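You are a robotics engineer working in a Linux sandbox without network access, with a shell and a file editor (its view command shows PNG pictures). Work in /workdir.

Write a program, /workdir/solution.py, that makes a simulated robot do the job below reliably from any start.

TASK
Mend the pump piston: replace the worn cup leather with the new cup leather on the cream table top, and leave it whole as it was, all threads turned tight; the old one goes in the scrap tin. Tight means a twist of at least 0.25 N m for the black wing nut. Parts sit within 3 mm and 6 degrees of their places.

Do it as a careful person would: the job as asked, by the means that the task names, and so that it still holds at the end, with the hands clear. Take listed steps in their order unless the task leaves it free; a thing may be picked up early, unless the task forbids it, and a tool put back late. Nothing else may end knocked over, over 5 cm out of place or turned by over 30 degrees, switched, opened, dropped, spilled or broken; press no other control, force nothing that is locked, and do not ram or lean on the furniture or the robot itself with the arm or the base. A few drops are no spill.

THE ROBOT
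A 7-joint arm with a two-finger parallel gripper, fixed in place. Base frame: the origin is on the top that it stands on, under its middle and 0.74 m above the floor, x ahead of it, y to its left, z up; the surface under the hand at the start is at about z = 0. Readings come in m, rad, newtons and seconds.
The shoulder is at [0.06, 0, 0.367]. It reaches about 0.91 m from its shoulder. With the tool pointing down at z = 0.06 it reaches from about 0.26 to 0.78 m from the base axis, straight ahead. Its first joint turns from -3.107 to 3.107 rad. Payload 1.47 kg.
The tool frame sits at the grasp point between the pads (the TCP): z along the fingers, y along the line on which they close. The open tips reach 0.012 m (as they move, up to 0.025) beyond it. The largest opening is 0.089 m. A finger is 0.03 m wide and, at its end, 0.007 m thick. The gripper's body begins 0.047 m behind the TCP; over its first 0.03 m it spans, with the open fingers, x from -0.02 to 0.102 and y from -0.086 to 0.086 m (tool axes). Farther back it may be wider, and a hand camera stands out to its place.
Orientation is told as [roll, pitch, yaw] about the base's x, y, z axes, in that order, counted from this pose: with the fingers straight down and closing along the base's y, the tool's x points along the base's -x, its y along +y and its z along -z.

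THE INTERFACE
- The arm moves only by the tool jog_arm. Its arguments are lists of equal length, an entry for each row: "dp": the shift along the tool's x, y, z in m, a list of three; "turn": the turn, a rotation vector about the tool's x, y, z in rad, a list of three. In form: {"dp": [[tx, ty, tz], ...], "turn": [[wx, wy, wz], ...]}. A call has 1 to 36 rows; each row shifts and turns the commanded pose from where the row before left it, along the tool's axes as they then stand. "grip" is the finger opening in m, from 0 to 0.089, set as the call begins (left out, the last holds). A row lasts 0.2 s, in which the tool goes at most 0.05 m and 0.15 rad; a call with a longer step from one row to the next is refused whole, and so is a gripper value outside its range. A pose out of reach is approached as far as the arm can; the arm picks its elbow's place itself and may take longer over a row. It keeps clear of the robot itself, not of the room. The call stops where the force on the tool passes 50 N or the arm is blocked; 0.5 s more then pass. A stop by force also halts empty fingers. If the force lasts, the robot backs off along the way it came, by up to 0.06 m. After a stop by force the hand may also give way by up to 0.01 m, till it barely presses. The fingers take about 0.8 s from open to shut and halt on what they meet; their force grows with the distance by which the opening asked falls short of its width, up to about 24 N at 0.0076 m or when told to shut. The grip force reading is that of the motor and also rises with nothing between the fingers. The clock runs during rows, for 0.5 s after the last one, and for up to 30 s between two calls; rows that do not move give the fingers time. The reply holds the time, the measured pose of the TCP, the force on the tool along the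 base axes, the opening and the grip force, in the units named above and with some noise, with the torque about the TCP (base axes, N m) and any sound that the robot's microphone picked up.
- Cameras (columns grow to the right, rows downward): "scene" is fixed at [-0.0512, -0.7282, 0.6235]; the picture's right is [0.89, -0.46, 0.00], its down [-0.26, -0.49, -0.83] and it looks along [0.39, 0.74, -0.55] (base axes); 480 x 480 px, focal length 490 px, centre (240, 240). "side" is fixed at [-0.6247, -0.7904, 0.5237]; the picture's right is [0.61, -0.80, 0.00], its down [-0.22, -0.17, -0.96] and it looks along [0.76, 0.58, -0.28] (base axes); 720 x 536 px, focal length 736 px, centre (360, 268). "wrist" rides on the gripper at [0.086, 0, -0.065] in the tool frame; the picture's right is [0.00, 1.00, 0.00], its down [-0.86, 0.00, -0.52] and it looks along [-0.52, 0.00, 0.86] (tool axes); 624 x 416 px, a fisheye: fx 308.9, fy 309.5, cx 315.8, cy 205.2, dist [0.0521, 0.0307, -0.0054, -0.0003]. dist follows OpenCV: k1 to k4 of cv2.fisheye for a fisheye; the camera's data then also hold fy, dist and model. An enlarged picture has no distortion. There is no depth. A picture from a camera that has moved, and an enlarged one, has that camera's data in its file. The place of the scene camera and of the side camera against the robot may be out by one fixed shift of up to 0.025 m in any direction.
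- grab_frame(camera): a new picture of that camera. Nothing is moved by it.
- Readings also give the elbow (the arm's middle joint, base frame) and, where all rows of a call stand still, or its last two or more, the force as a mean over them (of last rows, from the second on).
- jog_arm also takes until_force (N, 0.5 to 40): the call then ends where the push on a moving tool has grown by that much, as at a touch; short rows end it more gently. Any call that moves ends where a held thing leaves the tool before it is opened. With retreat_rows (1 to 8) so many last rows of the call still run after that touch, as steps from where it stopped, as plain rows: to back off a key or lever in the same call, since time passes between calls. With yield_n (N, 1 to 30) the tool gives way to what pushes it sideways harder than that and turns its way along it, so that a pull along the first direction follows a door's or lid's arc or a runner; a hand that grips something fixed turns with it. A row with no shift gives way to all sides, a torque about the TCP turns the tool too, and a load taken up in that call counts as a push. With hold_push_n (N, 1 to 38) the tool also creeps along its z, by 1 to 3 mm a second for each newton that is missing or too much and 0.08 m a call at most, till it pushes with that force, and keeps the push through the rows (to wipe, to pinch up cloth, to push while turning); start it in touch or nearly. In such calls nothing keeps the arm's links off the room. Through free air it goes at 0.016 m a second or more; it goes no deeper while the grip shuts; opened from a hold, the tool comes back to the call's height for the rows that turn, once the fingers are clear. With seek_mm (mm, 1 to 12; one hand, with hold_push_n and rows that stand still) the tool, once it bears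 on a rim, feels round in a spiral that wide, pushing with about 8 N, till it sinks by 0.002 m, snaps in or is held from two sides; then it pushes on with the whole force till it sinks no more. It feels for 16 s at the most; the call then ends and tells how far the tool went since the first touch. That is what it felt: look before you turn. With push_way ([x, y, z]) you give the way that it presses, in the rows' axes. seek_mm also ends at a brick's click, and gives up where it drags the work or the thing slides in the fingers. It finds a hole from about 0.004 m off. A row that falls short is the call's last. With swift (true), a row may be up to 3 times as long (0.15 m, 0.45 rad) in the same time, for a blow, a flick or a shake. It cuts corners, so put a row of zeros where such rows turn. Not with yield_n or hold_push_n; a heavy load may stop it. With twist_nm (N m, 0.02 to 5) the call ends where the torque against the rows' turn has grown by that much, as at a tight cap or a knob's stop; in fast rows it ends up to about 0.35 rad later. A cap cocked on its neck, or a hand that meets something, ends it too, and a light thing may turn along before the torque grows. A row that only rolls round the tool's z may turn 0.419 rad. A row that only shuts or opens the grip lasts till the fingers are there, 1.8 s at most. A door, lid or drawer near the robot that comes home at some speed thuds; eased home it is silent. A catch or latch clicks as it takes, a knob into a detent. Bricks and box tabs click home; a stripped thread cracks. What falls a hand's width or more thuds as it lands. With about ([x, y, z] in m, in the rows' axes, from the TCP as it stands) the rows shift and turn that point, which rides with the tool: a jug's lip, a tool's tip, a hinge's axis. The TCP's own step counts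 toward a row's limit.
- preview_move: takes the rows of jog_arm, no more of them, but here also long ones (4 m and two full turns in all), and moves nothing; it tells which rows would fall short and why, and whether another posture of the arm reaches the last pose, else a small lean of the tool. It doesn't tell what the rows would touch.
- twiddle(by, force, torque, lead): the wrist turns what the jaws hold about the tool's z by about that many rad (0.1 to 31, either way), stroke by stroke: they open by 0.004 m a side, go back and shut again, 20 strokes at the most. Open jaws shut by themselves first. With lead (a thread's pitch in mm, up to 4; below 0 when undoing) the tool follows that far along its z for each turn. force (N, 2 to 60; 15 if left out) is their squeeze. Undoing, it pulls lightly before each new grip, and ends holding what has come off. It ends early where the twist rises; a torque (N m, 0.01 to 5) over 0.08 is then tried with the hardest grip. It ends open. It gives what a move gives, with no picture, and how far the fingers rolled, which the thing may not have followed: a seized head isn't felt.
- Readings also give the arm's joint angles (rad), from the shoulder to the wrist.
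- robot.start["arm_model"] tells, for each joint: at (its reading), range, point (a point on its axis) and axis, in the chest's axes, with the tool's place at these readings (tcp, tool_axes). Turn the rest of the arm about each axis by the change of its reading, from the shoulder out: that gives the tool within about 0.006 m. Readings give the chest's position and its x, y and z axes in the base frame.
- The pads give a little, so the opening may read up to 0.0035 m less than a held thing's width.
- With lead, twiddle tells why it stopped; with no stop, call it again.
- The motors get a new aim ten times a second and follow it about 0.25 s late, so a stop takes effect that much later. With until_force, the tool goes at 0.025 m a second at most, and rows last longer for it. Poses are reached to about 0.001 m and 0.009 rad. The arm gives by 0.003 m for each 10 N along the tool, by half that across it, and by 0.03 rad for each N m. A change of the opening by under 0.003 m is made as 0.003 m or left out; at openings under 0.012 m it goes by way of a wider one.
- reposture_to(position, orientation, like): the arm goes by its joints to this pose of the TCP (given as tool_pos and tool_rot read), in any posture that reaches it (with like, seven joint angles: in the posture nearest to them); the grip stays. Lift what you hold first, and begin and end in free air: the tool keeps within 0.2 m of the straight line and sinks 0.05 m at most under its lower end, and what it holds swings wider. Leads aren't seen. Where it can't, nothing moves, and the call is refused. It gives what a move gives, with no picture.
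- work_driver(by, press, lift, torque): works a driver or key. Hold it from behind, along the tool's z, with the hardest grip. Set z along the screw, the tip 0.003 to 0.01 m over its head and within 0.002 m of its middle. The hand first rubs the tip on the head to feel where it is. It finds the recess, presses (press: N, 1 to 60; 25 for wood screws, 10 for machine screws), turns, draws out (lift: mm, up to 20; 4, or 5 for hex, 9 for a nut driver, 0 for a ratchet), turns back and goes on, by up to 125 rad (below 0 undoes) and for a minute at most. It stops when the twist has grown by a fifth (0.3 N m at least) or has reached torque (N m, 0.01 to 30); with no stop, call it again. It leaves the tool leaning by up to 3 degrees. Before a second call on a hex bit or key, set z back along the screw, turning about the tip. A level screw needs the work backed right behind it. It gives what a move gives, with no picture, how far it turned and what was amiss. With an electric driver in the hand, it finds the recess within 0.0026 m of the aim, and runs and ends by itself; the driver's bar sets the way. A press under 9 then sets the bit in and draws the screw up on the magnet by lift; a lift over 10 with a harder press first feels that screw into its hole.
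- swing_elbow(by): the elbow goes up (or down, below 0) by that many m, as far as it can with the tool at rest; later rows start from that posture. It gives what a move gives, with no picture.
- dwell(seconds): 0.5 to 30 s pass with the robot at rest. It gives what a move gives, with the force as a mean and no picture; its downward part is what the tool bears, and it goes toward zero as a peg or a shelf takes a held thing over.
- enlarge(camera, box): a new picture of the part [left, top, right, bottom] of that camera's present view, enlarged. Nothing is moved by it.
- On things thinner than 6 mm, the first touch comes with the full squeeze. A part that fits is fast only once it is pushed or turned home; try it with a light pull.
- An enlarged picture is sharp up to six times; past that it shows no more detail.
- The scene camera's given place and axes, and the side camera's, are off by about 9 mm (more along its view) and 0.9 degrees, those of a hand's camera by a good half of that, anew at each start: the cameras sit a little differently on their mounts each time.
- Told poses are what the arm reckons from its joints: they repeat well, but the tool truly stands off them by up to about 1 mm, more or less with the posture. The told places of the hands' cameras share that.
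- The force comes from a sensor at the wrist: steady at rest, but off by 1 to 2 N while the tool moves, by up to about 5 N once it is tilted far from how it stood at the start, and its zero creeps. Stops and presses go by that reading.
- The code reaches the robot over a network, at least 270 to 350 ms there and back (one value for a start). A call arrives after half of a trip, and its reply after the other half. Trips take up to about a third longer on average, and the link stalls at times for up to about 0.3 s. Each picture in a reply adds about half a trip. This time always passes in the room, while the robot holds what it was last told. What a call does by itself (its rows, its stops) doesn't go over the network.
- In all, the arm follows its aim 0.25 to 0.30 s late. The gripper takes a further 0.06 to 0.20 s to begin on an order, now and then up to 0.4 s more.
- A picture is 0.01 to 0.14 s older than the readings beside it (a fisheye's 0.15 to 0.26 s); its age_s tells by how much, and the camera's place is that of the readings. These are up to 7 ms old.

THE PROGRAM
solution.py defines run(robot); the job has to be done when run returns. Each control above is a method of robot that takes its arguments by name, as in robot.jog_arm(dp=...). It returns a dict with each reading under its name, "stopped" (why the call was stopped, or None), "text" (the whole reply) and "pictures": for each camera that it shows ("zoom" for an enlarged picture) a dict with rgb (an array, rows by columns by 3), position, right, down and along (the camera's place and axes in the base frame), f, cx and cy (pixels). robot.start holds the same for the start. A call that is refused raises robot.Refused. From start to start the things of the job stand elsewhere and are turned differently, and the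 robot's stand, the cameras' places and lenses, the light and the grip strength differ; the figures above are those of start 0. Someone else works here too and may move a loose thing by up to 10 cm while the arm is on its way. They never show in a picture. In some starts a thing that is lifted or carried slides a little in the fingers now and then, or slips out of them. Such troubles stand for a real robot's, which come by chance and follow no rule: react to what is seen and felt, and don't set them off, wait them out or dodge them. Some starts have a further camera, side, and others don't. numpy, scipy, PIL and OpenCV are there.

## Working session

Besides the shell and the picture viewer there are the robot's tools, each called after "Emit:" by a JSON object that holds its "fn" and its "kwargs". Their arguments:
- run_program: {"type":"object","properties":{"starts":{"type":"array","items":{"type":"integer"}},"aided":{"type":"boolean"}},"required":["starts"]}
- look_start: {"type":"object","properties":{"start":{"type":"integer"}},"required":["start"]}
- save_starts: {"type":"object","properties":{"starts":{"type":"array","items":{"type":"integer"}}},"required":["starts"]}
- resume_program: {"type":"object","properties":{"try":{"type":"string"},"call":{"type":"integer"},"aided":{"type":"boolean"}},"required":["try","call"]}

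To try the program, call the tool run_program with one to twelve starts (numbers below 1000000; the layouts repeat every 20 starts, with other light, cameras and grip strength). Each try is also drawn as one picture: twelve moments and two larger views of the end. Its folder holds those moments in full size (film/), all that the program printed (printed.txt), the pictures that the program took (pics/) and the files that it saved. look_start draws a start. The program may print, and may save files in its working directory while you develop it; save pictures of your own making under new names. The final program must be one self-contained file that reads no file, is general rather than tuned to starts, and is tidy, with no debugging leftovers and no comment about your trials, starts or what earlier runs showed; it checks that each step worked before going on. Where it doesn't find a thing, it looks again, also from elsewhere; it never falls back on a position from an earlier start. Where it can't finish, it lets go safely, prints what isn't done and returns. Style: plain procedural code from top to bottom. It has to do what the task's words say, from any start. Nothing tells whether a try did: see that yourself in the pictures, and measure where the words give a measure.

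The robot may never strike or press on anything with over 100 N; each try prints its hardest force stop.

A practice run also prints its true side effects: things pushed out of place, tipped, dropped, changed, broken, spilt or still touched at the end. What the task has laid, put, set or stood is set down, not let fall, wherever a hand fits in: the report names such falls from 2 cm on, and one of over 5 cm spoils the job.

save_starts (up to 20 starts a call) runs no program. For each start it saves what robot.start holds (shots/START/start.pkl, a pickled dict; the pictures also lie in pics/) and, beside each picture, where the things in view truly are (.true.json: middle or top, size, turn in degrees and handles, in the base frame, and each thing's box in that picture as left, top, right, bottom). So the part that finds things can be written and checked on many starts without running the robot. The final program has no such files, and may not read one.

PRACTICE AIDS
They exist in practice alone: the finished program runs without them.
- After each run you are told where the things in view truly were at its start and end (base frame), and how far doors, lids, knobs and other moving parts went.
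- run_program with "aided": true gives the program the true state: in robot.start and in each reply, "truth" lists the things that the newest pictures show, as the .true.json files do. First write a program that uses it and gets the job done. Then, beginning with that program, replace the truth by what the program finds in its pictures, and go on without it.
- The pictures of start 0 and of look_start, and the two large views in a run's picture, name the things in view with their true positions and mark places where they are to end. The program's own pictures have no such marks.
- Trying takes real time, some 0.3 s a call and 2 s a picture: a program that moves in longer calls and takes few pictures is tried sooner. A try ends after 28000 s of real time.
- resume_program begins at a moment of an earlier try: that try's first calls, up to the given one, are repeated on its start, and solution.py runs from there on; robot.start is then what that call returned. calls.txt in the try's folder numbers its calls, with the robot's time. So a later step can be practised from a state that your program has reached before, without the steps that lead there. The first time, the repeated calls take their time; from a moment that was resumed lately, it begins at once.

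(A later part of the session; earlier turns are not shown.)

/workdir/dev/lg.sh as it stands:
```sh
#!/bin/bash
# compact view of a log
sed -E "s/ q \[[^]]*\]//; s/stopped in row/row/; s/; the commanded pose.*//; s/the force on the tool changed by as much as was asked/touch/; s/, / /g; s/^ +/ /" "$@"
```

```bash
cd /workdir; python3 dev/summ.py 021 | cut -c1-420; grep -h "passed its limit\|blocked" runs/021_start139/log.txt | cut -c1-260; tail -22 runs/021_start134/log.txt | bash dev/lg.sh | cut -c1-200
```

```text
021_start133 seeks 2 | #105 DROP wing^; #105 heard: thud; #106 !set_down wing^; #106 !park wing^; #202 heard: thud; #207 !look_at newv; #229 !look_at newv; #239 !pick_up newv; #242 !look_at newv; #273 DROP newv; #273 heard: thud; #282 !look_at brassv; #331 heard: thud; #336 !look_at upperv ...
021_start134 seeks 0 | #185 short; #204 heard: thud; #209 !look_at newv; #213 !look_on_rod newv; #230 !look_at newv; #232 short; #253 !look_at newv; #255 short; #269 !look_at newv; #271 short; #285 !look_at newv; #287 short 
021_start136 seeks 2 | #185 heard: thud; #190 !look_at newv; #225 heard: thud; #230 !look_at brassv; #266 heard: thud; #271 !look_at upperv; #275 !look_on_rod upperv; #288 !look_at upperv; #290 !look_at upperv; #298 !pick_up upperv; #308 !pick_up upperv; #318 !pick_up upperv; #328 !pick_up upperv; #331 !look_at upperv ...
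021_start137 seeks 6 | #187 heard: thud; #198 !pick_up newv; #206 !pick_up newv; #209 !look_at newv; #221 !slide_onto_rod newv; #260 heard: thud; #265 !look_at brassv; #338 heard: thud; #343 !look_at upperv; #380 heard: thud; #385 !look_at ironv; #419 heard: thud; #424 !look_at wingv 
021_start139 seeks 4 | #106 DROP wing^; #106 heard: thud; #107 !set_down wing^; #107 !park wing^; #108 !look_at wing^; #205 heard: thud; #217 !pick_up newv; #225 !pick_up newv; #228 !look_at newv; #262 heard: thud; #267 !look_at brassv; #278 DROP brassv; #313 heard: thud; #323 !pick_up upperv ...
021_start140 seeks 1 | #123 DROP iron^; #124 !set_down iron^; #124 !park iron^; #208 DROP worn^; #208 heard: thud; #215 !look_at newv; #263 heard: thud; #281 !look_at brassv; #335 heard: thud; #340 !look_at upperv; #351 !slide_onto_rod upperv; #386 heard: thud; #391 !look_at ironv; #403 !slide_onto_rod ironv ...
021_start141 seeks 0 | #189 heard: thud; #190 heard: thud, thud; #194 !look_at newv; #198 !look_on_rod newv; #211 !look_at newv; #219 !pick_up newv; #227 !pick_up newv; #230 !look_at newv; #239 !pick_up newv; #242 !look_at newv; #252 !pick_up newv; #255 !look_at newv; #259 !look_at newv; #265 FORCE ...
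021_start142 seeks 1 | #191 heard: thud; #196 !look_at newv; #218 !look_at newv; #255 heard: thud; #260 !look_at brassv; #331 heard: thud; #343 !pick_up upperv; #353 !pick_up upperv; #363 !pick_up upperv; #372 !pick_up upperv; #375 !look_at upperv; #412 heard: thud; #417 !look_at ironv; #451 heard: thud ...
      #342 767.5 3 {'hold_push_n': 7, 'seek_mm': 4} [0.2878, -0.2514, 0.0988] [-0.002, -0.141, 0.758] F [-1.28, -0.69, 5.64] M 0.03 w 0.0496 q [-0.6, 0.1, -0.2, 2.7, 0.5, 0.4, 1.1] STOP stopped in row 3: the force on the tool passed its limit at 50 N (the read
 #299 599.2 36 {'grip': 0.089} [-0.3394 0.1763 0.3983] [0.0 0.0 -0.384] F [0.3 0.4 -0.4] M 0.01 w 0.0888  out of reach approached as far as the arm can: row 1 (row 1: the arm would meet the robot's bo
 #300 600.3 12 {'grip': 0.089} [-0.3401 0.1772 0.3969] [0.0 0.0 -0.384] F [-0.1 0.4 -0.3] M 0.0 w 0.0888  out of reach approached as far as the arm can: row 1 (row 1: the arm would meet the robot's bo
 #301 601.4 36 {'grip': 0.089} [-0.3401 0.1772 0.397] [0.0 0.0 -0.384] F [0.2 0.3 -0.3] M 0.0 w 0.0888  out of reach approached as far as the arm can: row 1 (row 1: the arm would meet the robot's body
 #302 602.4 36 {'grip': 0.089} [-0.3401 0.1771 0.397] [0.0 0.0 -0.384] F [0.4 0.4 -0.5] M 0.0 w 0.0888  out of reach approached as far as the arm can: row 1 (row 1: the arm would meet the robot's body
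 #303 603.5 22 {'grip': 0.089} [-0.3401 0.1772 0.397] [0.0 0.0 -0.384] F [0.2 0.5 -0.5] M 0.0 w 0.0888  out of reach approached as far as the arm can: row 1 (row 1: the arm would meet the robot's body
 #304 604.5 36 {'grip': 0.089} [-0.3401 0.1771 0.397] [0.0 0.0 -0.384] F [0.0 0.2 -0.6] M 0.0 w 0.0888  out of reach approached as far as the arm can: row 1 (row 1: the arm would meet the robot's body
 #305 605.5 36 {'grip': 0.089} [-0.3401 0.1772 0.397] [0.0 0.0 -0.384] F [0.0 0.1 -0.2] M 0.0 w 0.0888  out of reach approached as far as the arm can: row 1 (row 1: the arm would meet the robot's body
 #306 606.6 36 {'grip': 0.089} [-0.3401 0.1771 0.397] [0.0 0.0 -0.384] F [0.0 0.2 -0.3] M 0.0 w 0.0888  out of reach approached as far as the arm can: row 1 (row 1: the arm would meet the robot's body
 #307 607.6 36 {'grip': 0.089} [-0.3401 0.1772 0.397] [0.0 0.0 -0.384] F [0.3 0.4 -0.4] M 0.0 w 0.0888  out of reach approached as far as the arm can: row 1 (row 1: the arm would meet the robot's body
 #308 609.1 36 {'grip': 0.089} [-0.3457 0.1843 0.3939] [0.003 0.009 -0.398] F [0.3 0.2 -0.7] M 0.01 w 0.0888  out of reach approached as far as the arm can: row 3 (row 3: the arm would meet the robot'
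 #309 610.1 7 {'grip': 0.089} [-0.3456 0.1841 0.3938] [0.003 0.009 -0.396] F [0.3 0.4 -0.4] M 0.01 w 0.0888  out of reach approached as far as the arm can: row 1 (row 1: the arm would meet the robot's
 #311 618.7 36 {'grip': 0.089} [-0.3385 0.1815 0.3943] [0.003 0.009 -0.396] F [-0.1 0.1 -0.7] M 0.01 w 0.0888 
 #312 626.8 36 {'grip': 0.089} [-0.3385 0.1815 0.3943] [0.003 0.009 -0.396] F [0.1 0.2 -0.4] M 0.01 w 0.0888 
 #313 634.8 36 {'grip': 0.089} [-0.3385 0.1815 0.3943] [0.003 0.009 -0.396] F [0.4 0.1 -0.7] M 0.01 w 0.0888 
 #314 642.9 36 {'grip': 0.089} [-0.3385 0.1815 0.3943] [0.003 0.009 -0.396] F [0.2 0.1 -0.4] M 0.01 w 0.0888 
 #315 650.9 36 {'grip': 0.089} [-0.3384 0.1815 0.3943] [0.003 0.009 -0.396] F [0.1 0.2 -0.7] M 0.01 w 0.0888 
 #316 658.9 36 {'grip': 0.089} [-0.3385 0.1815 0.3943] [0.003 0.009 -0.396] F [0.3 0.2 -0.6] M 0.01 w 0.0888 
 #317 667.0 36 {'grip': 0.089} [-0.3385 0.1815 0.3943] [0.003 0.009 -0.396] F [0.3 -0.2 -0.5] M 0.01 w 0.0888 
 #318 675.1 36 {'grip': 0.089} [-0.3384 0.1815 0.3943] [0.003 0.009 -0.396] F [0.1 -0.2 -0.4] M 0.01 w 0.0888 
>stop_safely []
 #320 677.1 2 {'grip': 0.072} [-0.3384 0.1817 0.3942] [0.007 0.012 -0.401] F [0.21 0.06 -0.39] M 0.01 w 0.0719 
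<stop_safely None 
```

```bash
cd /workdir && python3 dev/brief.py 021_start141 190 275 | sed -E 's/ F \[[^]]*\]//' | cut -c1-170 | head -50
```

```text
>bring ['new leather', 'fit_on_rod', 'seated']
FIT #195 [0.1633, -0.493, 0.029] tilt 1.80 ang 1.577 score 0.37 (brass spacer, [0.3, -0.471, 0.013], -9.0, 0)
<look_at False
<sightings []
FIT #199 [0.2968, -0.1936, 0.0185] tilt 0.00 ang 0.000 score 0.33 (valve cage, [0.29, -0.2, 0.028], -90.0, 0)
<look_on_rod False
<sightings [[0.328, 0.712, 0.0], [0.512, 0.524, 0.0]]
FIT #212 [0.5065, 0.5349, 0.029] tilt 1.80 ang 3.153 score 0.53 (pump handle, [0.4, 0.435, 0.012], -90.0, 0)
<look_at False
FIT #214 [0.3443, 0.705, 0.0285] tilt 1.65 ang 3.148 score 0.57 (pump handle, [0.4, 0.435, 0.012], -90.0, 0)
<grip_stance [1.5771, 0.3, 23.2393]
<take_hold False
<pick_up False
FIT #223 [0.3577, 0.702, 0.0282] tilt 1.50 ang 6.287 score 0.55 (pump handle, [0.4, 0.435, 0.012], -90.0, 0)
<grip_stance [1.575, 0.45, 18.0402]
<take_hold False
<pick_up False
FIT #231 [0.3702, 0.6977, 0.0282] tilt 1.50 ang 0.005 score 0.54 (pump handle, [0.4, 0.435, 0.012], -90.0, 0)
<look_at False
<sightings [[0.1157, 0.556, 0.0], [0.1717, 0.56, 0.0], [0.4797, 0.544, 0.0], [0.2317, 0.556, 0.0], [0.4237, 0.552, 0.0], [0.2917, 0.552, 0.0
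FIT #235 [0.2345, 0.5607, 0.0277] tilt 1.20 ang 0.005 score 0.62 (pump handle, [0.4, 0.435, 0.012], -90.0, 0)
<grip_stance [0.0047, 0.0, 6.5255]
<take_hold False
<pick_up False
FIT #243 [0.2254, 0.5694, 0.0285] tilt 1.65 ang 0.008 score 0.53 (pump handle, [0.4, 0.435, 0.012], -90.0, 0)
<look_at False
<sightings [[0.0565, 0.5547, 0.0], [0.1125, 0.5587, 0.0], [0.0005, 0.5467, 0.0], [0.4525, 0.5427, 0.0], [0.3885, 0.5507, 0.0], [0.1685, 0.55
FIT #247 [0.1272, 0.5623, 0.0288] tilt 1.95 ang 3.150 score 0.61 (pump handle, [0.4, 0.435, 0.012], -90.0, 0)
<grip_stance [0.0082, 0.0, 11.3454]
<take_hold False
<pick_up False
FIT #256 [0.1303, 0.5708, 0.0285] tilt 1.65 ang 0.011 score 0.51 (pump handle, [0.4, 0.435, 0.012], -90.0, 0)
<look_at False
<sightings [[-0.0148, 0.5563, 0.0], [0.0412, 0.5643, 0.0], [0.3732, 0.5483, 0.0], [0.3172, 0.5523, 0.0], [0.1172, 0.5603, 0.0], [-0.0668, 0.
FIT #260 [0.0653, 0.5627, 0.0075] tilt 0.00 ang 0.000 score 0.18 (pump handle, [0.4, 0.435, 0.012], -90.0, 0)
<look_at False
FIT #262 [-0.0292, 0.5448, 0.0277] tilt 1.20 ang 0.007 score 0.56 (worn cup leather, [0.31, 0.02, 0.012], 60.0, 0)
<grip_stance [1.5775, 0.45, 13.2154]
#265 8 {uf4} [-0.0293 0.5446 0.0518] [-0.002 0.45 -1.566] w 0.0718 q [1.9 0.7 -0.3 2.2 -0.4 -0.2 0.6] STOP row 7: the arm was blocked (arm near the robots body)
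<take_hold False
<pick_up False
FIT #270 [-0.0119, 0.5333, 0.0277] tilt 1.20 ang 0.007 score 0.60 (worn cup leather, [0.31, 0.02, 0.012], 60.0, 0)
<grip_stance [3.1485, 0.0, 16.1455]
<take_hold False
<pick_up False
```

```bash
cd /workdir && for a in "021_start137 190 216" "021_start142 334 384" "021_start139 315 350" "021_start136 288 312"; do echo "== $a"; python3 dev/brief.py $a | sed -E 's/ F \[[^]]*\]//; s/ q \[[^]]*\]//' | grep -v "^<pick_up\|^>set_down\|^<set_down" | cut -c1-150 | head -24; done
```

```text
== 021_start137 190 216
FIT #193 [0.6221, -0.3499, 0.028] tilt 1.57 ang 4.708 score 0.55 (cup leather, [0.671, -0.416, 0.008], 116.0, 0)
<grip_stance [-3.1459, -0.45, 4.1281]
<take_hold False
FIT #202 [0.6244, -0.3699, 0.0265] tilt 1.05 ang 1.560 score 0.56 (cup leather, [0.671, -0.416, 0.008], 116.0, 0)
<grip_stance [-0.0106, 0.0, 7.9206]
<take_hold False
FIT #210 [0.611, -0.3818, 0.0075] tilt 0.00 ang 0.000 score 0.05 (cup leather, [0.671, -0.416, 0.008], 116.0, 0)
<look_at False
<sightings [[0.6744, -0.4079, 0.0]]
FIT #214 [0.6715, -0.4156, 0.0075] tilt 0.00 ang 0.000 score 0.84 (cup leather, [0.671, -0.416, 0.008], 116.0, 0)
<grip_stance [1.5031, -0.45, 11.0472]
== 021_start142 334 384
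FIT #337 [-0.0271, -0.5294, 0.029] tilt 1.80 ang 0.782 score 0.56 (tallow pot, [-0.17, -0.58, 0.031], -135.0, 0)
<grip_stance [-0.7887, -0.45, 3.8633]
<take_hold False
FIT #347 [-0.0304, -0.5255, 0.0285] tilt 1.65 ang 0.781 score 0.55 (tallow pot, [-0.17, -0.58, 0.031], -135.0, 0)
<grip_stance [-0.79, -0.45, 8.9277]
<take_hold False
FIT #357 [-0.0421, -0.5139, 0.028] tilt 1.57 ang 3.924 score 0.47 (tallow pot, [-0.17, -0.58, 0.031], -135.0, 0)
<grip_stance [0.7824, 0.3, 12.6045]
<take_hold False
FIT #367 [-0.04, -0.5297, 0.028] tilt 1.57 ang 0.780 score 0.49 (tallow pot, [-0.17, -0.58, 0.031], -135.0, 0)
<grip_stance [-0.7911, -0.45, 14.6144]
<take_hold False
FIT #376 [-0.0528, -0.5273, 0.0282] tilt 1.50 ang 3.923 score 0.52 (tallow pot, [-0.17, -0.58, 0.031], -135.0, 0)
<look_at False
<sightings [[-0.138, -0.6557, 0.0]]
FIT #380 [-0.1419, -0.6521, 0.0075] tilt 0.00 ang 0.000 score 0.85 (cup leather, [-0.142, -0.652, 0.008], -70.0, 0)
<grip_stance [-1.2711, 0.0, 0.0982]
<take_hold True foot [-0.0008, -0.0, 0.0214] lean 0.000
== 021_start139 315 350
FIT #319 [0.333, -0.5363, 0.028] tilt 1.57 ang 4.716 score 0.55 (cup leather, [0.37, -0.639, 0.008], 114.0, 0)
<grip_stance [-3.1381, -0.45, 4.788]
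<take_hold False
FIT #327 [0.3179, -0.5377, 0.0075] tilt 0.00 ang 0.000 score 0.05 (cup leather, [0.37, -0.639, 0.008], 114.0, 0)
<look_at False
<sightings [[0.371, -0.6383, 0.0]]
FIT #331 [0.3702, -0.6383, 0.0075] tilt 0.00 ang 0.000 score 0.88 (cup leather, [0.37, -0.639, 0.008], 114.0, 0)
<grip_stance [0.8316, -0.15, 1.6477]
<take_hold True foot [0.0011, -0.0004, 0.0231] lean -0.152
>slide_onto_rod [0.07, -2.3971]
FIT #338 [0.2911, -0.2505, 0.1565] tilt 0.15 ang -0.014 score 0.78 (cup leather, [0.291, -0.25, 0.157], -75.0, 8)
<check_grip True foot [0.0008, -0.0003, 0.0235] lean -0.138
#341 12 {uf4} [0.2889 -0.2509 0.1209] [0.0 -0.136 0.749] w 0.0504 STOP row 8: touch
#342 3 {hold_push_n: 7 seek_mm: 4} [0.2878 -0.2514 0.0988] [-0.002 -0.141 0.758] w 0.0496 STOP row 3: the force on the tool passed its limit at 50 N (
#343 2 {uf4} [0.2877 -0.2515 0.0989] [-0.002 -0.141 0.758] w 0.0496 STOP row 2: touch
<slide_onto_rod True
FIT #347 [0.2896, -0.2502, 0.0779] tilt 0.00 ang 0.000 score 0.84 (cup leather, [0.29, -0.25, 0.078], -81.0, 0)
<look_on_rod True
FIT #349 [0.3523, -0.107, 0.012] tilt 0.00 ang 0.000 score 0.76 (iron keeper, [0.352, -0.107, 0.012], 76.0, 0)
== 021_start136 288 312
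FIT #289 [0.1689, 0.1431, 0.0282] tilt 1.50 ang 0.017 score 0.53 (iron keeper, [0.241, -0.253, 0.012], -69.0, 0)
<look_at False
FIT #291 [0.0514, 0.2581, 0.0285] tilt 1.65 ang 4.711 score 0.51 (iron keeper, [0.241, -0.253, 0.012], -69.0, 0)
<look_at False
FIT #293 [0.6722, 0.1459, 0.029] tilt 1.80 ang 3.130 score 0.56 (worn cup leather, [0.635, -0.35, 0.012], -73.0, 0)
<grip_stance [1.5588, -0.45, 3.7334]
<take_hold False
FIT #302 [0.6896, 0.1483, 0.0282] tilt 1.50 ang -0.013 score 0.55 (worn cup leather, [0.635, -0.35, 0.012], -73.0, 0)
<grip_stance [-0.0129, 0.0, 6.4242]
<take_hold False
FIT #312 [0.6797, 0.1642, 0.0288] tilt 1.95 ang 1.565 score 0.56 (worn cup leather, [0.635, -0.35, 0.012], -73.0, 0)
<grip_stance [1.5654, 0.0, 11.3297]
```

```bash
cd /workdir && ls && wc -l dev/main.py && sed -n 1,420p dev/main.py
```

```text
__pycache__
dev
pics
runs
shots
solution.py
start0
1091 dev/main.py
"""Mend the pump piston: take it apart, swap the worn cup leather for the new one and screw it together again.

All things are found with the wrist camera: roughly by colour, then exactly by fitting their outlines.
A hand pose is a TCP position, a heading (where the camera side points) and a lean (fingers toward that side).
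"""
from types import SimpleNamespace

import cv2
import numpy as np
from scipy.optimize import least_squares, minimize
from scipy.spatial.transform import Rotation

UP = np.array([0.0, 0.0, 1.0])
FLAT = np.array([1.0, 1.0, 0.0])
DOWNWARD = np.diag([-1.0, 1.0, -1.0])
SHOULDER = np.array([0.06, 0.0, 0.0])
WRIST = 0.247           # from the TCP back to the wrist
REST = [0.0] * 6

CARRY = 0.18            # TCP height at which a held part clears the rod
HIGH = 0.32             # TCP height that clears everything on the table
ROD_TOP = 0.112
THREAD_START = 0.108    # height of the nut's foot where its thread takes
HALF_PITCH = 0.000875
HUB_FLAT = np.pi / 8    # the hub has flats at this angle to the wings
TIGHT = 0.7             # N m
TIN_FLOOR = 0.004
WIDE = 0.072            # finger opening that clears every part
LEANS = (-0.45, -0.3, -0.15, 0.0, 0.15, 0.3, 0.45)
LEAN_RANGE = (-0.45, 1.0)   # the hand clears the table between these
STEEP = 0.6             # past this lean the hand has to point straight away from the base
SURVEYS = [(0.42, (-1.35, -0.72, -0.09, 0.54, 1.17)), (0.52, (-1.9, -1.05, -0.4, 0.25, 0.9, 1.7))]

st = SimpleNamespace()


class Unfinished(Exception):
    """A step could not be done."""


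# ---------------------------------------------------------------- the things

def turned(*rings):
    """Corner points of a round convex solid with the given (radius, height) rings."""
    a = np.linspace(0, 2 * np.pi, 48, endpoint=False)
    return np.vstack([np.c_[r * np.cos(a), r * np.sin(a), np.full_like(a, z)] for r, z in rings])


def slab(x, y, corner, z):
    """Corner points of a level rectangle with round corners."""
    a = np.linspace(0, 2 * np.pi, 24, endpoint=False) + np.pi / 24
    return np.c_[np.sign(np.cos(a)) * (x - corner) + corner * np.cos(a),
                 np.sign(np.sin(a)) * (y - corner) + corner * np.sin(a), np.full_like(a, z)]


def solid_thing(name, height, radius, from_above, from_below=(), pattern=()):
    """A thing's shape is a list of convex solids, the nearer ones first: one list for each end it is seen from.
    Its place is its foot, under its middle; it lies turned by yaw from a resting pose."""
    views = [[solid - height / 2 * UP for solid in solids] for solids in (from_above, from_below or from_above)]
    return SimpleNamespace(name=name, height=height, radius=radius, views=views, pattern=pattern,
                           place=None, yaw=0.0, rest=np.eye(3))


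def part(name, shape, colour, width, held, tips, seat, rests):
    """A loose part: its width free and in the grip, the finger tips' height over its foot, its seat on the rod,
    and the (tilt, roll) poses in which it can lie. A pattern is a list of rings: colour, height, inner and outer
    radius, share of the ring in that colour."""
    height = max(solid[:, 2].max() for solid in shape[0])
    pattern = [(colour, 0.8 * height, 0.0, max(width / 2, 0.014), 0.6), ('ground', 0, 0.038, 0.046, 1)]
    item = solid_thing(name, height, 0.028, *shape, pattern)
    vars(item).update(width=width, held=held, tips=tips, seat=seat, rests=rests, fallen=False)
    return item


def disc_shape(height, groove=None):
    """A chamfered disc with a bore, and perhaps a groove between two heights."""
    def face(z):
        return [turned((0.0066, z)), turned((0.0215, z))]

    if groove is None:
        body = [turned((0.0215, 0), (0.0235, 0.002), (0.0235, height - 0.002), (0.0215, height))]
        return face(height) + body, face(0) + body
    low, high = turned((0.0235, groove[0])), turned((0.0235, groove[1]))
    lower = turned((0.0215, 0), (0.0235, 0.002), (0.0235, groove[0]))
    upper = turned((0.0235, groove[1]), (0.0235, height - 0.002), (0.0215, height))
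    return face(height) + [upper, low, lower], face(0) + [lower, high, upper]


def make_things():
    wing = np.array([(x, y, z) for y in (-0.003, 0.003)
                     for x, z in [(0.011, 0.002), (0.027, 0.0063), (0.028, 0.0165), (0.023, 0.019), (0.011, 0.012)]])
    wings, hub = [wing, wing * [-1, 1, 1]], turned((0.0115, 0.012), (0.0115, 0))
    nut = [turned((0.0063, 0.012)), *wings, hub], [turned((0.0063, 0)), hub, *wings]
    wall = turned((0.028, 0.015), (0.028, 0.003), (0.025, 0))
    cup = [turned((0.0066, 0.004)), turned((0.0255, 0.015)), wall], [turned((0.0066, 0)), turned((0.025, 0)), wall]
    side, over = (np.pi / 2, 0), (np.pi, 0)
    st.nut = part('wing nut', nut, 'black', 0.022, 0.0212, 0.0028, 0.098,
                  [(np.pi / 2, 0.3), (np.pi / 2, -0.3), (2.45, 0), over])
    st.keeper = part('iron keeper', disc_shape(0.024), 'grey', 0.046, 0.0458, 0.0135, 0.074, [side])
    st.upper = part('upper leather', cup, 'tan', 0.056, 0.051, 0.006, 0.070, [side, over])
    st.spacer = part('brass spacer', disc_shape(0.026, (0.009, 0.015)), 'brass', 0.046, 0.0458, 0.0135, 0.044,
                     [side, over])
    st.worn = part('worn leather', cup, 'dark', 0.056, 0.051, 0.007, 0.040, [side, over])
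    st.new = part('new leather', cup, 'tan', 0.056, 0.051, 0.007, 0.040, [side, over])
    st.parts = [st.nut, st.keeper, st.upper, st.spacer, st.worn, st.new]
    st.tin = solid_thing('scrap tin', 0.035, 0.08, [slab(0.062, 0.052, 0.009, 0.035), slab(0.065, 0.055, 0.012, 0.035)],
                         pattern=[('red', 0.02, 0, 0.064, 0.95), ('table', 0, 0.095, 0.105, 1)])
    stack = [turned((0.005, 0.112), (0.006, 0.111)), *[solid + st.nut.seat * UP for solid in (*wings, hub)],
             turned((0.0215, 0.098)), turned((0.0235, 0.096)), turned((0.028, 0.085), (0.028, 0.0725)),
             turned((0.028, 0.055), (0.028, 0.0425)), turned((0.026, 0.04), (0.026, 0.018))]
    st.piston = solid_thing('piston', 0.18, 0.028, stack,
                            pattern=[('green', 0.016, 0.028, 0.04, 0.5), ('tan', 0.08, 0.02, 0.03, 0.4),
                                     ('grey', 0.1, 0, 0.02, 0.8), ('table', 0, 0.08, 0.09, 0.9)])


def half_height(thing, axes):
    """How far a thing's middle is above its lowest point when it lies along these axes."""
    return -min((solid @ axes[2]).min() for solid in thing.views[0])


def tilt(item):
    return np.arccos(np.clip(item.rest[2, 2], -1, 1))


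# ---------------------------------------------------------------- geometry and motion

def wrap(angle, period=2 * np.pi):
    return (angle + period / 2) % period - period / 2


def rotation(vector):
    return Rotation.from_rotvec(vector).as_matrix()


def apart(a, b):
    """Level distance."""
    return np.linalg.norm((a - b)[..., :2], axis=-1)


def azimuth(point):
    return np.arctan2(point[..., 1] - SHOULDER[1], point[..., 0] - SHOULDER[0])


def around(angle, radius, z):
    return SHOULDER + [radius * np.cos(angle), radius * np.sin(angle), z]


def at_height(point, z):
    return point * FLAT + z * UP


def hand_axes(heading, lean=0.0):
    return rotation((heading + np.pi) * UP) @ DOWNWARD @ rotation([0, lean, 0])


def tips_beyond(opening):
    """How far the finger tips reach past the TCP; they swing on an arc."""
    return np.sqrt(0.055 ** 2 - (opening / 2 - 0.009) ** 2) - 0.03


def note(reply):
    """Keep the readings of a reply; tell whether the call ran to its end."""
    st.reply = reply
    st.pos = np.array(reply['tool_pos'])
    st.axes = Rotation.from_euler('xyz', reply['tool_rot']).as_matrix() @ DOWNWARD
    st.opening = reply['gripper_width']
    roughly = azimuth(st.pos) - reply['joint angles'][6]
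    st.heading = roughly + wrap(np.arctan2(st.axes[0, 1], -st.axes[1, 1]) - roughly)
    st.lean = np.arctan2(st.axes[2, 0], -st.axes[2, 2])
    return not reply.get('stopped')


def jog(rows, **options):
    """Run rows of [shift, turn] in the tool's axes."""
    rows = np.array(rows, float)
    for first in range(0, len(rows), 36):
        some = rows[first:first + 36]
        if not note(st.robot.jog_arm(dp=some[:, :3].tolist(), turn=some[:, 3:].tolist(), **options)):
            return False
    return True


def set_grip(opening):
    jog([REST] * 2, grip=opening)


def line_to(goal, shares):
    """Points of the straight way to a goal, bent outward where it would pass close to the base."""
    points = st.pos + np.outer(shares, goal - st.pos)
    least = np.interp(shares, [0, 1], [min(apart(p, SHOULDER), 0.32) for p in (st.pos, goal)])
    stretch = np.maximum(least / apart(points, SHOULDER), 1)
    return points + (points - SHOULDER) * FLAT * (stretch - 1)[:, None]


def wound_up():
    """Tell whether the shoulder or the wrist has turned over, which leaves its joints little room."""
    joints = st.reply['joint angles']
    return abs(joints[2]) > 1.4 or abs(joints[4]) > 2.2 or joints[5] < -0.5


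def lift_elbow():
    """Bring the elbow back up if it has wandered to one side."""
    side = azimuth(st.pos - WRIST * st.axes[:, 2])
    if abs((st.reply['elbow'] - SHOULDER) @ [-np.sin(side), np.cos(side), 0]) > 0.12 and not wound_up():
        note(st.robot.swing_elbow(by=0.3))


def rows_to(goal, heading, lean, step):
    swings = st.heading - azimuth(st.pos), heading - azimuth(goal)
    slant = Rotation.from_matrix(hand_axes(st.heading, st.lean).T @ st.axes).as_rotvec()

    def rows(count):
        shares = np.linspace(0, 1, count + 1)
        points = line_to(goal, shares)
        headings = azimuth(points) + np.interp(shares, [0, 1], swings)
        leans = np.interp(shares, [0, 1], [st.lean, lean])
        axes = np.array([*map(hand_axes, headings, leans)]) @ rotation(np.outer(1 - shares, slant))
        back = axes[:-1].transpose(0, 2, 1)
        return np.c_[(back @ np.diff(points, axis=0)[..., None])[..., 0], Rotation.from_matrix(back @ axes[1:]).as_rotvec()]

    fine = rows(40)
    count = 40 * max(np.linalg.norm(fine[:, :3], axis=1).max() / step, np.linalg.norm(fine[:, 3:], axis=1).max() / 0.13)
    return [*rows(int(count) + 1), REST]


def move(goal, heading=None, lean=None, step=0.04, **options):
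    """Go to a hand pose, in shorter steps if the arm falls behind; tell whether nothing stopped the move."""
    heading = st.heading if heading is None else heading
    lean = st.lean if lean is None else lean
    for share in (1, 0.5, 0.25):
        if not jog(rows_to(goal, heading, lean, share * step), **options):
            return False
        if np.linalg.norm(st.pos - goal) < 0.012:
            break
        lift_elbow()
    return True


def settle(goal, heading, lean):
    """Take out what a longer move has left over."""
    for _ in range(2):
        if np.linalg.norm(st.pos - goal) < 0.0007:
            return
        move(goal, heading, lean)


def feel_to(goal, heading=None, lean=None):
    """Go slowly toward a goal; tell whether something was touched."""
    return not move(goal, heading, lean, step=0.005, until_force=4)


def rise(z=CARRY):
    return st.pos[2] > z - 0.005 or move(at_height(st.pos, z))


def take_working_posture(side, most_swing=1.5):
    """Go high up on one side of the base and straighten the arm, so that the wrist can roll far both ways."""
    rise(HIGH)
    move(around(side, 0.42, 0.42), side + np.clip(st.heading - azimuth(st.pos), -most_swing, most_swing), 0.0)
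    for radius, swing in [(0.42, st.heading - azimuth(st.pos)), (0.42, 0.0), (0.35, 0.0), (0.5, 0.0)]:
        try:
            note(st.robot.reposture_to(position=around(side, radius, 0.42).tolist(),
                                       orientation=[0, 0, wrap(side + swing + np.pi)],
                                       like=[side, -0.2, 0, 2.0, 0, 1.3, -swing]))
            return
        except st.robot.Refused:
            continue


def go_over(goal, heading, lean, **options):
    """Go to a pose over whatever is tall on the way; tell whether nothing stopped the move."""
    way = line_to(goal, np.linspace(0, 1, 30))
    between = way[(apart(way, st.pos) > 0.05) & (apart(way, goal) > 0.05) & (apart(way, st.rod) > 0.15)]
    if len(between) and free_space(between - 0.04 * UP).min() < 0.005 and min(st.pos[2], goal[2]) < HIGH - 0.01:
        if not (rise(HIGH) and move(at_height(goal, max(goal[2], HIGH)), heading, lean)):
            return False
    return move(goal, heading, lean, **options)


def travel(goal, heading, lean=0.0, **options):
    """Go to a pose at carrying height or above, with the arm in a good posture; tell whether the hand got there."""
    rise()
    for again in (False, True):
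        if again or wound_up():
            take_working_posture(azimuth(st.pos))
        if lean > STEEP:
            take_working_posture(azimuth(goal), 0.0)
        if not go_over(goal, heading, lean, **options):
            return False
        if not again:
            lift_elbow()
        if np.linalg.norm(st.pos - goal) < 0.012 and (again or lean > STEEP or not wound_up()):
            return True
    return False


# ---------------------------------------------------------------- pictures

def camera(pic, mount):
    """True place and axes of the wrist camera, given how it sits on its mount (shift and turn)."""
    axes = np.array([pic['right'], pic['down'], pic['along']]).T
    return pic['position'] + axes @ mount[:3], axes @ rotation(mount[3:])


def project(pic, points):
    eye, axes = camera(pic, st.mount)
    x, y, z = np.moveaxis((points - eye) @ axes, -1, 0)
    if 'dist' in pic:
        side = np.hypot(x, y) + 1e-9
        angle = np.minimum(np.arctan2(side, z), 1.5)
        scale = angle * np.polyval([*pic['dist'][::-1], 1], angle ** 2) / side
    else:
        scale = 1 / np.maximum(z, 1e-3)
    return np.stack([pic['cx'] + pic['f'] * x * scale, pic['cy'] + pic.get('fy', pic['f']) * y * scale], -1)


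def sample(image, pic, points):
    """What an image of a picture's size holds where the points show; zero outside it."""
    pixels = project(pic, points).astype(np.float32)
    values = cv2.remap(image, pixels.reshape(-1, pixels.shape[-2], 2), None, cv2.INTER_LINEAR)
    return values.reshape(pixels.shape[:-1] + image.shape[2:])


def picture():
    return st.robot.grab_frame(camera='wrist')['pictures']['wrist']


def close_up(point, radius):
    """An enlarged picture of the surroundings of a point."""
    lens = st.robot.start['pictures']['wrist']
    shift, axes = st.axes @ st.camera_shift, st.axes @ st.camera_axes
    now = dict(lens, position=st.pos + shift, right=axes[:, 0], down=axes[:, 1], along=axes[:, 2])
    pixels = project(now, point + radius * np.vstack([axes.T[:2], -axes.T[:2]]))
    size = np.array(lens['rgb'].shape[1::-1])
    box = np.r_[np.clip(pixels.min(0), 0, size - 40), np.clip(pixels.max(0), 40, size)]
    return st.robot.enlarge(camera='wrist', box=[int(v) for v in box])['pictures']['zoom']


def tints(pic):
    """Redness, yellowness and lightness of each pixel, on a log scale."""
    log = np.log(cv2.GaussianBlur(pic['rgb'].astype(np.float32), (0, 0), 1.0) + 3)
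    return np.dstack([log[..., 0] - log[..., 1], log[..., 1] - log[..., 2], log.mean(2)])


def learn_table_colour(pics):
    near = np.array([around(a, r, 0) for a in np.arange(-1.5, 1.3, 0.04) for r in np.arange(0.2, 0.52, 0.01)])
    red, yellow, light = np.vstack([sample(tints(pic), pic, near) for pic in pics]).T
    cream = (abs(red - 0.08) < 0.22) & (yellow > 0.1) & (yellow < 0.6) & (light > 3.3)
    if cream.sum() < 100:
        raise Unfinished('the table top was not found')
    st.table = np.median(red[cream]), np.median(yellow[cream])


def colours(pic):
    """Masks of the colours that matter, judged against the table's colour."""
    red, yellow, light = np.moveaxis(tints(pic), -1, 0)
    red, yellow = (red - st.table[0]) / st.table[1], yellow / st.table[1] - 1
    cream = (abs(red) < 0.45) & (yellow > -0.33) & (yellow < 0.5)
    light = light - (np.median(light[cream]) if cream.any() else 0)
    table = cream & (light > -1.1)
    scarlet = (red > 1.2) & (yellow < 0.4)
    masks = dict(table=table, thing=~table, red=scarlet, ground=table | scarlet,
                 solid=~table & (red < 0.45) & ((yellow < 0.5) | (red < 0)),
                 tan=(red > 0.6) & (yellow > 0.5 * red) & (yellow < 1.7 * red),
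                 brass=(yellow > 0.9) & (yellow > 1.7 * red) & (red > -0.1),
                 green=(red < -0.3) & (yellow > -0.8) & (light < -0.2),
                 grey=(yellow < -0.5) & (abs(red) < 0.7),
                 black=~table & (yellow < -0.2) & (abs(red) < 0.9) & (light < -0.35),
                 dark=(light < -0.9) & (red < 1.1) & (yellow < 0.4))
    return {name: cv2.medianBlur(mask.astype(np.float32), 3) for name, mask in masks.items()}


def candidates(pics, pattern, centre, span, cell=0.004):
    """Places on the table around a centre that look like a colour pattern, the best first."""
    steps = np.arange(-span, span, cell)
    grid = centre * FLAT + np.dstack(np.meshgrid(steps, steps, [0.0]))
    scores = []
    for pic in pics:
        masks, score = colours(pic), 1.0
        for colour, z, inner, outer, share in pattern:
            size = int(outer / cell)
            radii = np.hypot(*np.mgrid[-size:size + 1, -size:size + 1]) * cell
            ring = ((radii >= inner) & (radii <= outer)).astype(np.float32)
            shown = cv2.filter2D(sample(masks[colour] * ~st.fingers, pic, grid + z * UP), -1, ring / ring.sum())
            score = score * (np.minimum(shown / share, 1) + 0.1 * shown) / 1.1
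        scores.append(score)
    score = np.max(scores, 0) + 0.3 * np.sum(scores, 0)
    score[(apart(grid, SHOULDER) > 0.85) | (apart(grid, SHOULDER) < 0.16) | (abs(azimuth(grid)) > 2.3)] = 0
    found = []
    while len(found) < 8 and score.max() > 0.35:
        found.append(grid.reshape(-1, 3)[score.argmax()])
        score[apart(grid, found[-1]) < 0.02 + 1.2 * pattern[0][3]] = 0
    return found


def outline(pic, solids):
    """Points on the visible outlines of convex solids, and the doubled direction of their normals in the picture."""
    points, normals, hulls = [], [], []
    for solid in solids:
        pixels = project(pic, solid).astype(np.float32)
        a = cv2.convexHull(pixels, returnPoints=False)[:, 0]
        b = np.roll(a, -1)
        run_up = np.r_[0, np.cumsum(np.linalg.norm(solid[b] - solid[a], axis=1))]
        marks = np.arange(0, run_up[-1], 0.0015)
        k = np.searchsorted(run_up, marks, 'right') - 1
        spots = solid[a[k]] + (solid[b[k]] - solid[a[k]]) * ((marks - run_up[k]) / np.diff(run_up)[k])[:, None]
        seen = np.array([all(cv2.pointPolygonTest(hull, tuple(pixel), True) < -1.5 for hull in hulls)
                         for pixel in project(pic, spots)])
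        twice = 2 * np.arctan2(*(pixels[b[k]] - pixels[a[k]]).T[::-1])
        points.append(spots[seen])
        normals.append(-np.c_[np.cos(twice), np.sin(twice)][seen])
        hulls.append(pixels[a])
    return np.vstack(points), np.vstack(normals)


def edges(pic):
    """The doubled direction of each pixel's gradient; its length is near 1 on a clear edge of any contrast."""
    log = cv2.GaussianBlur(np.log(pic['rgb'].astype(np.float32) + 12), (0, 0), 1.3)
    dy, dx = np.gradient(log, axis=(0, 1))
    power = (dx * dx + dy * dy).sum(2) + 0.035 ** 2
```

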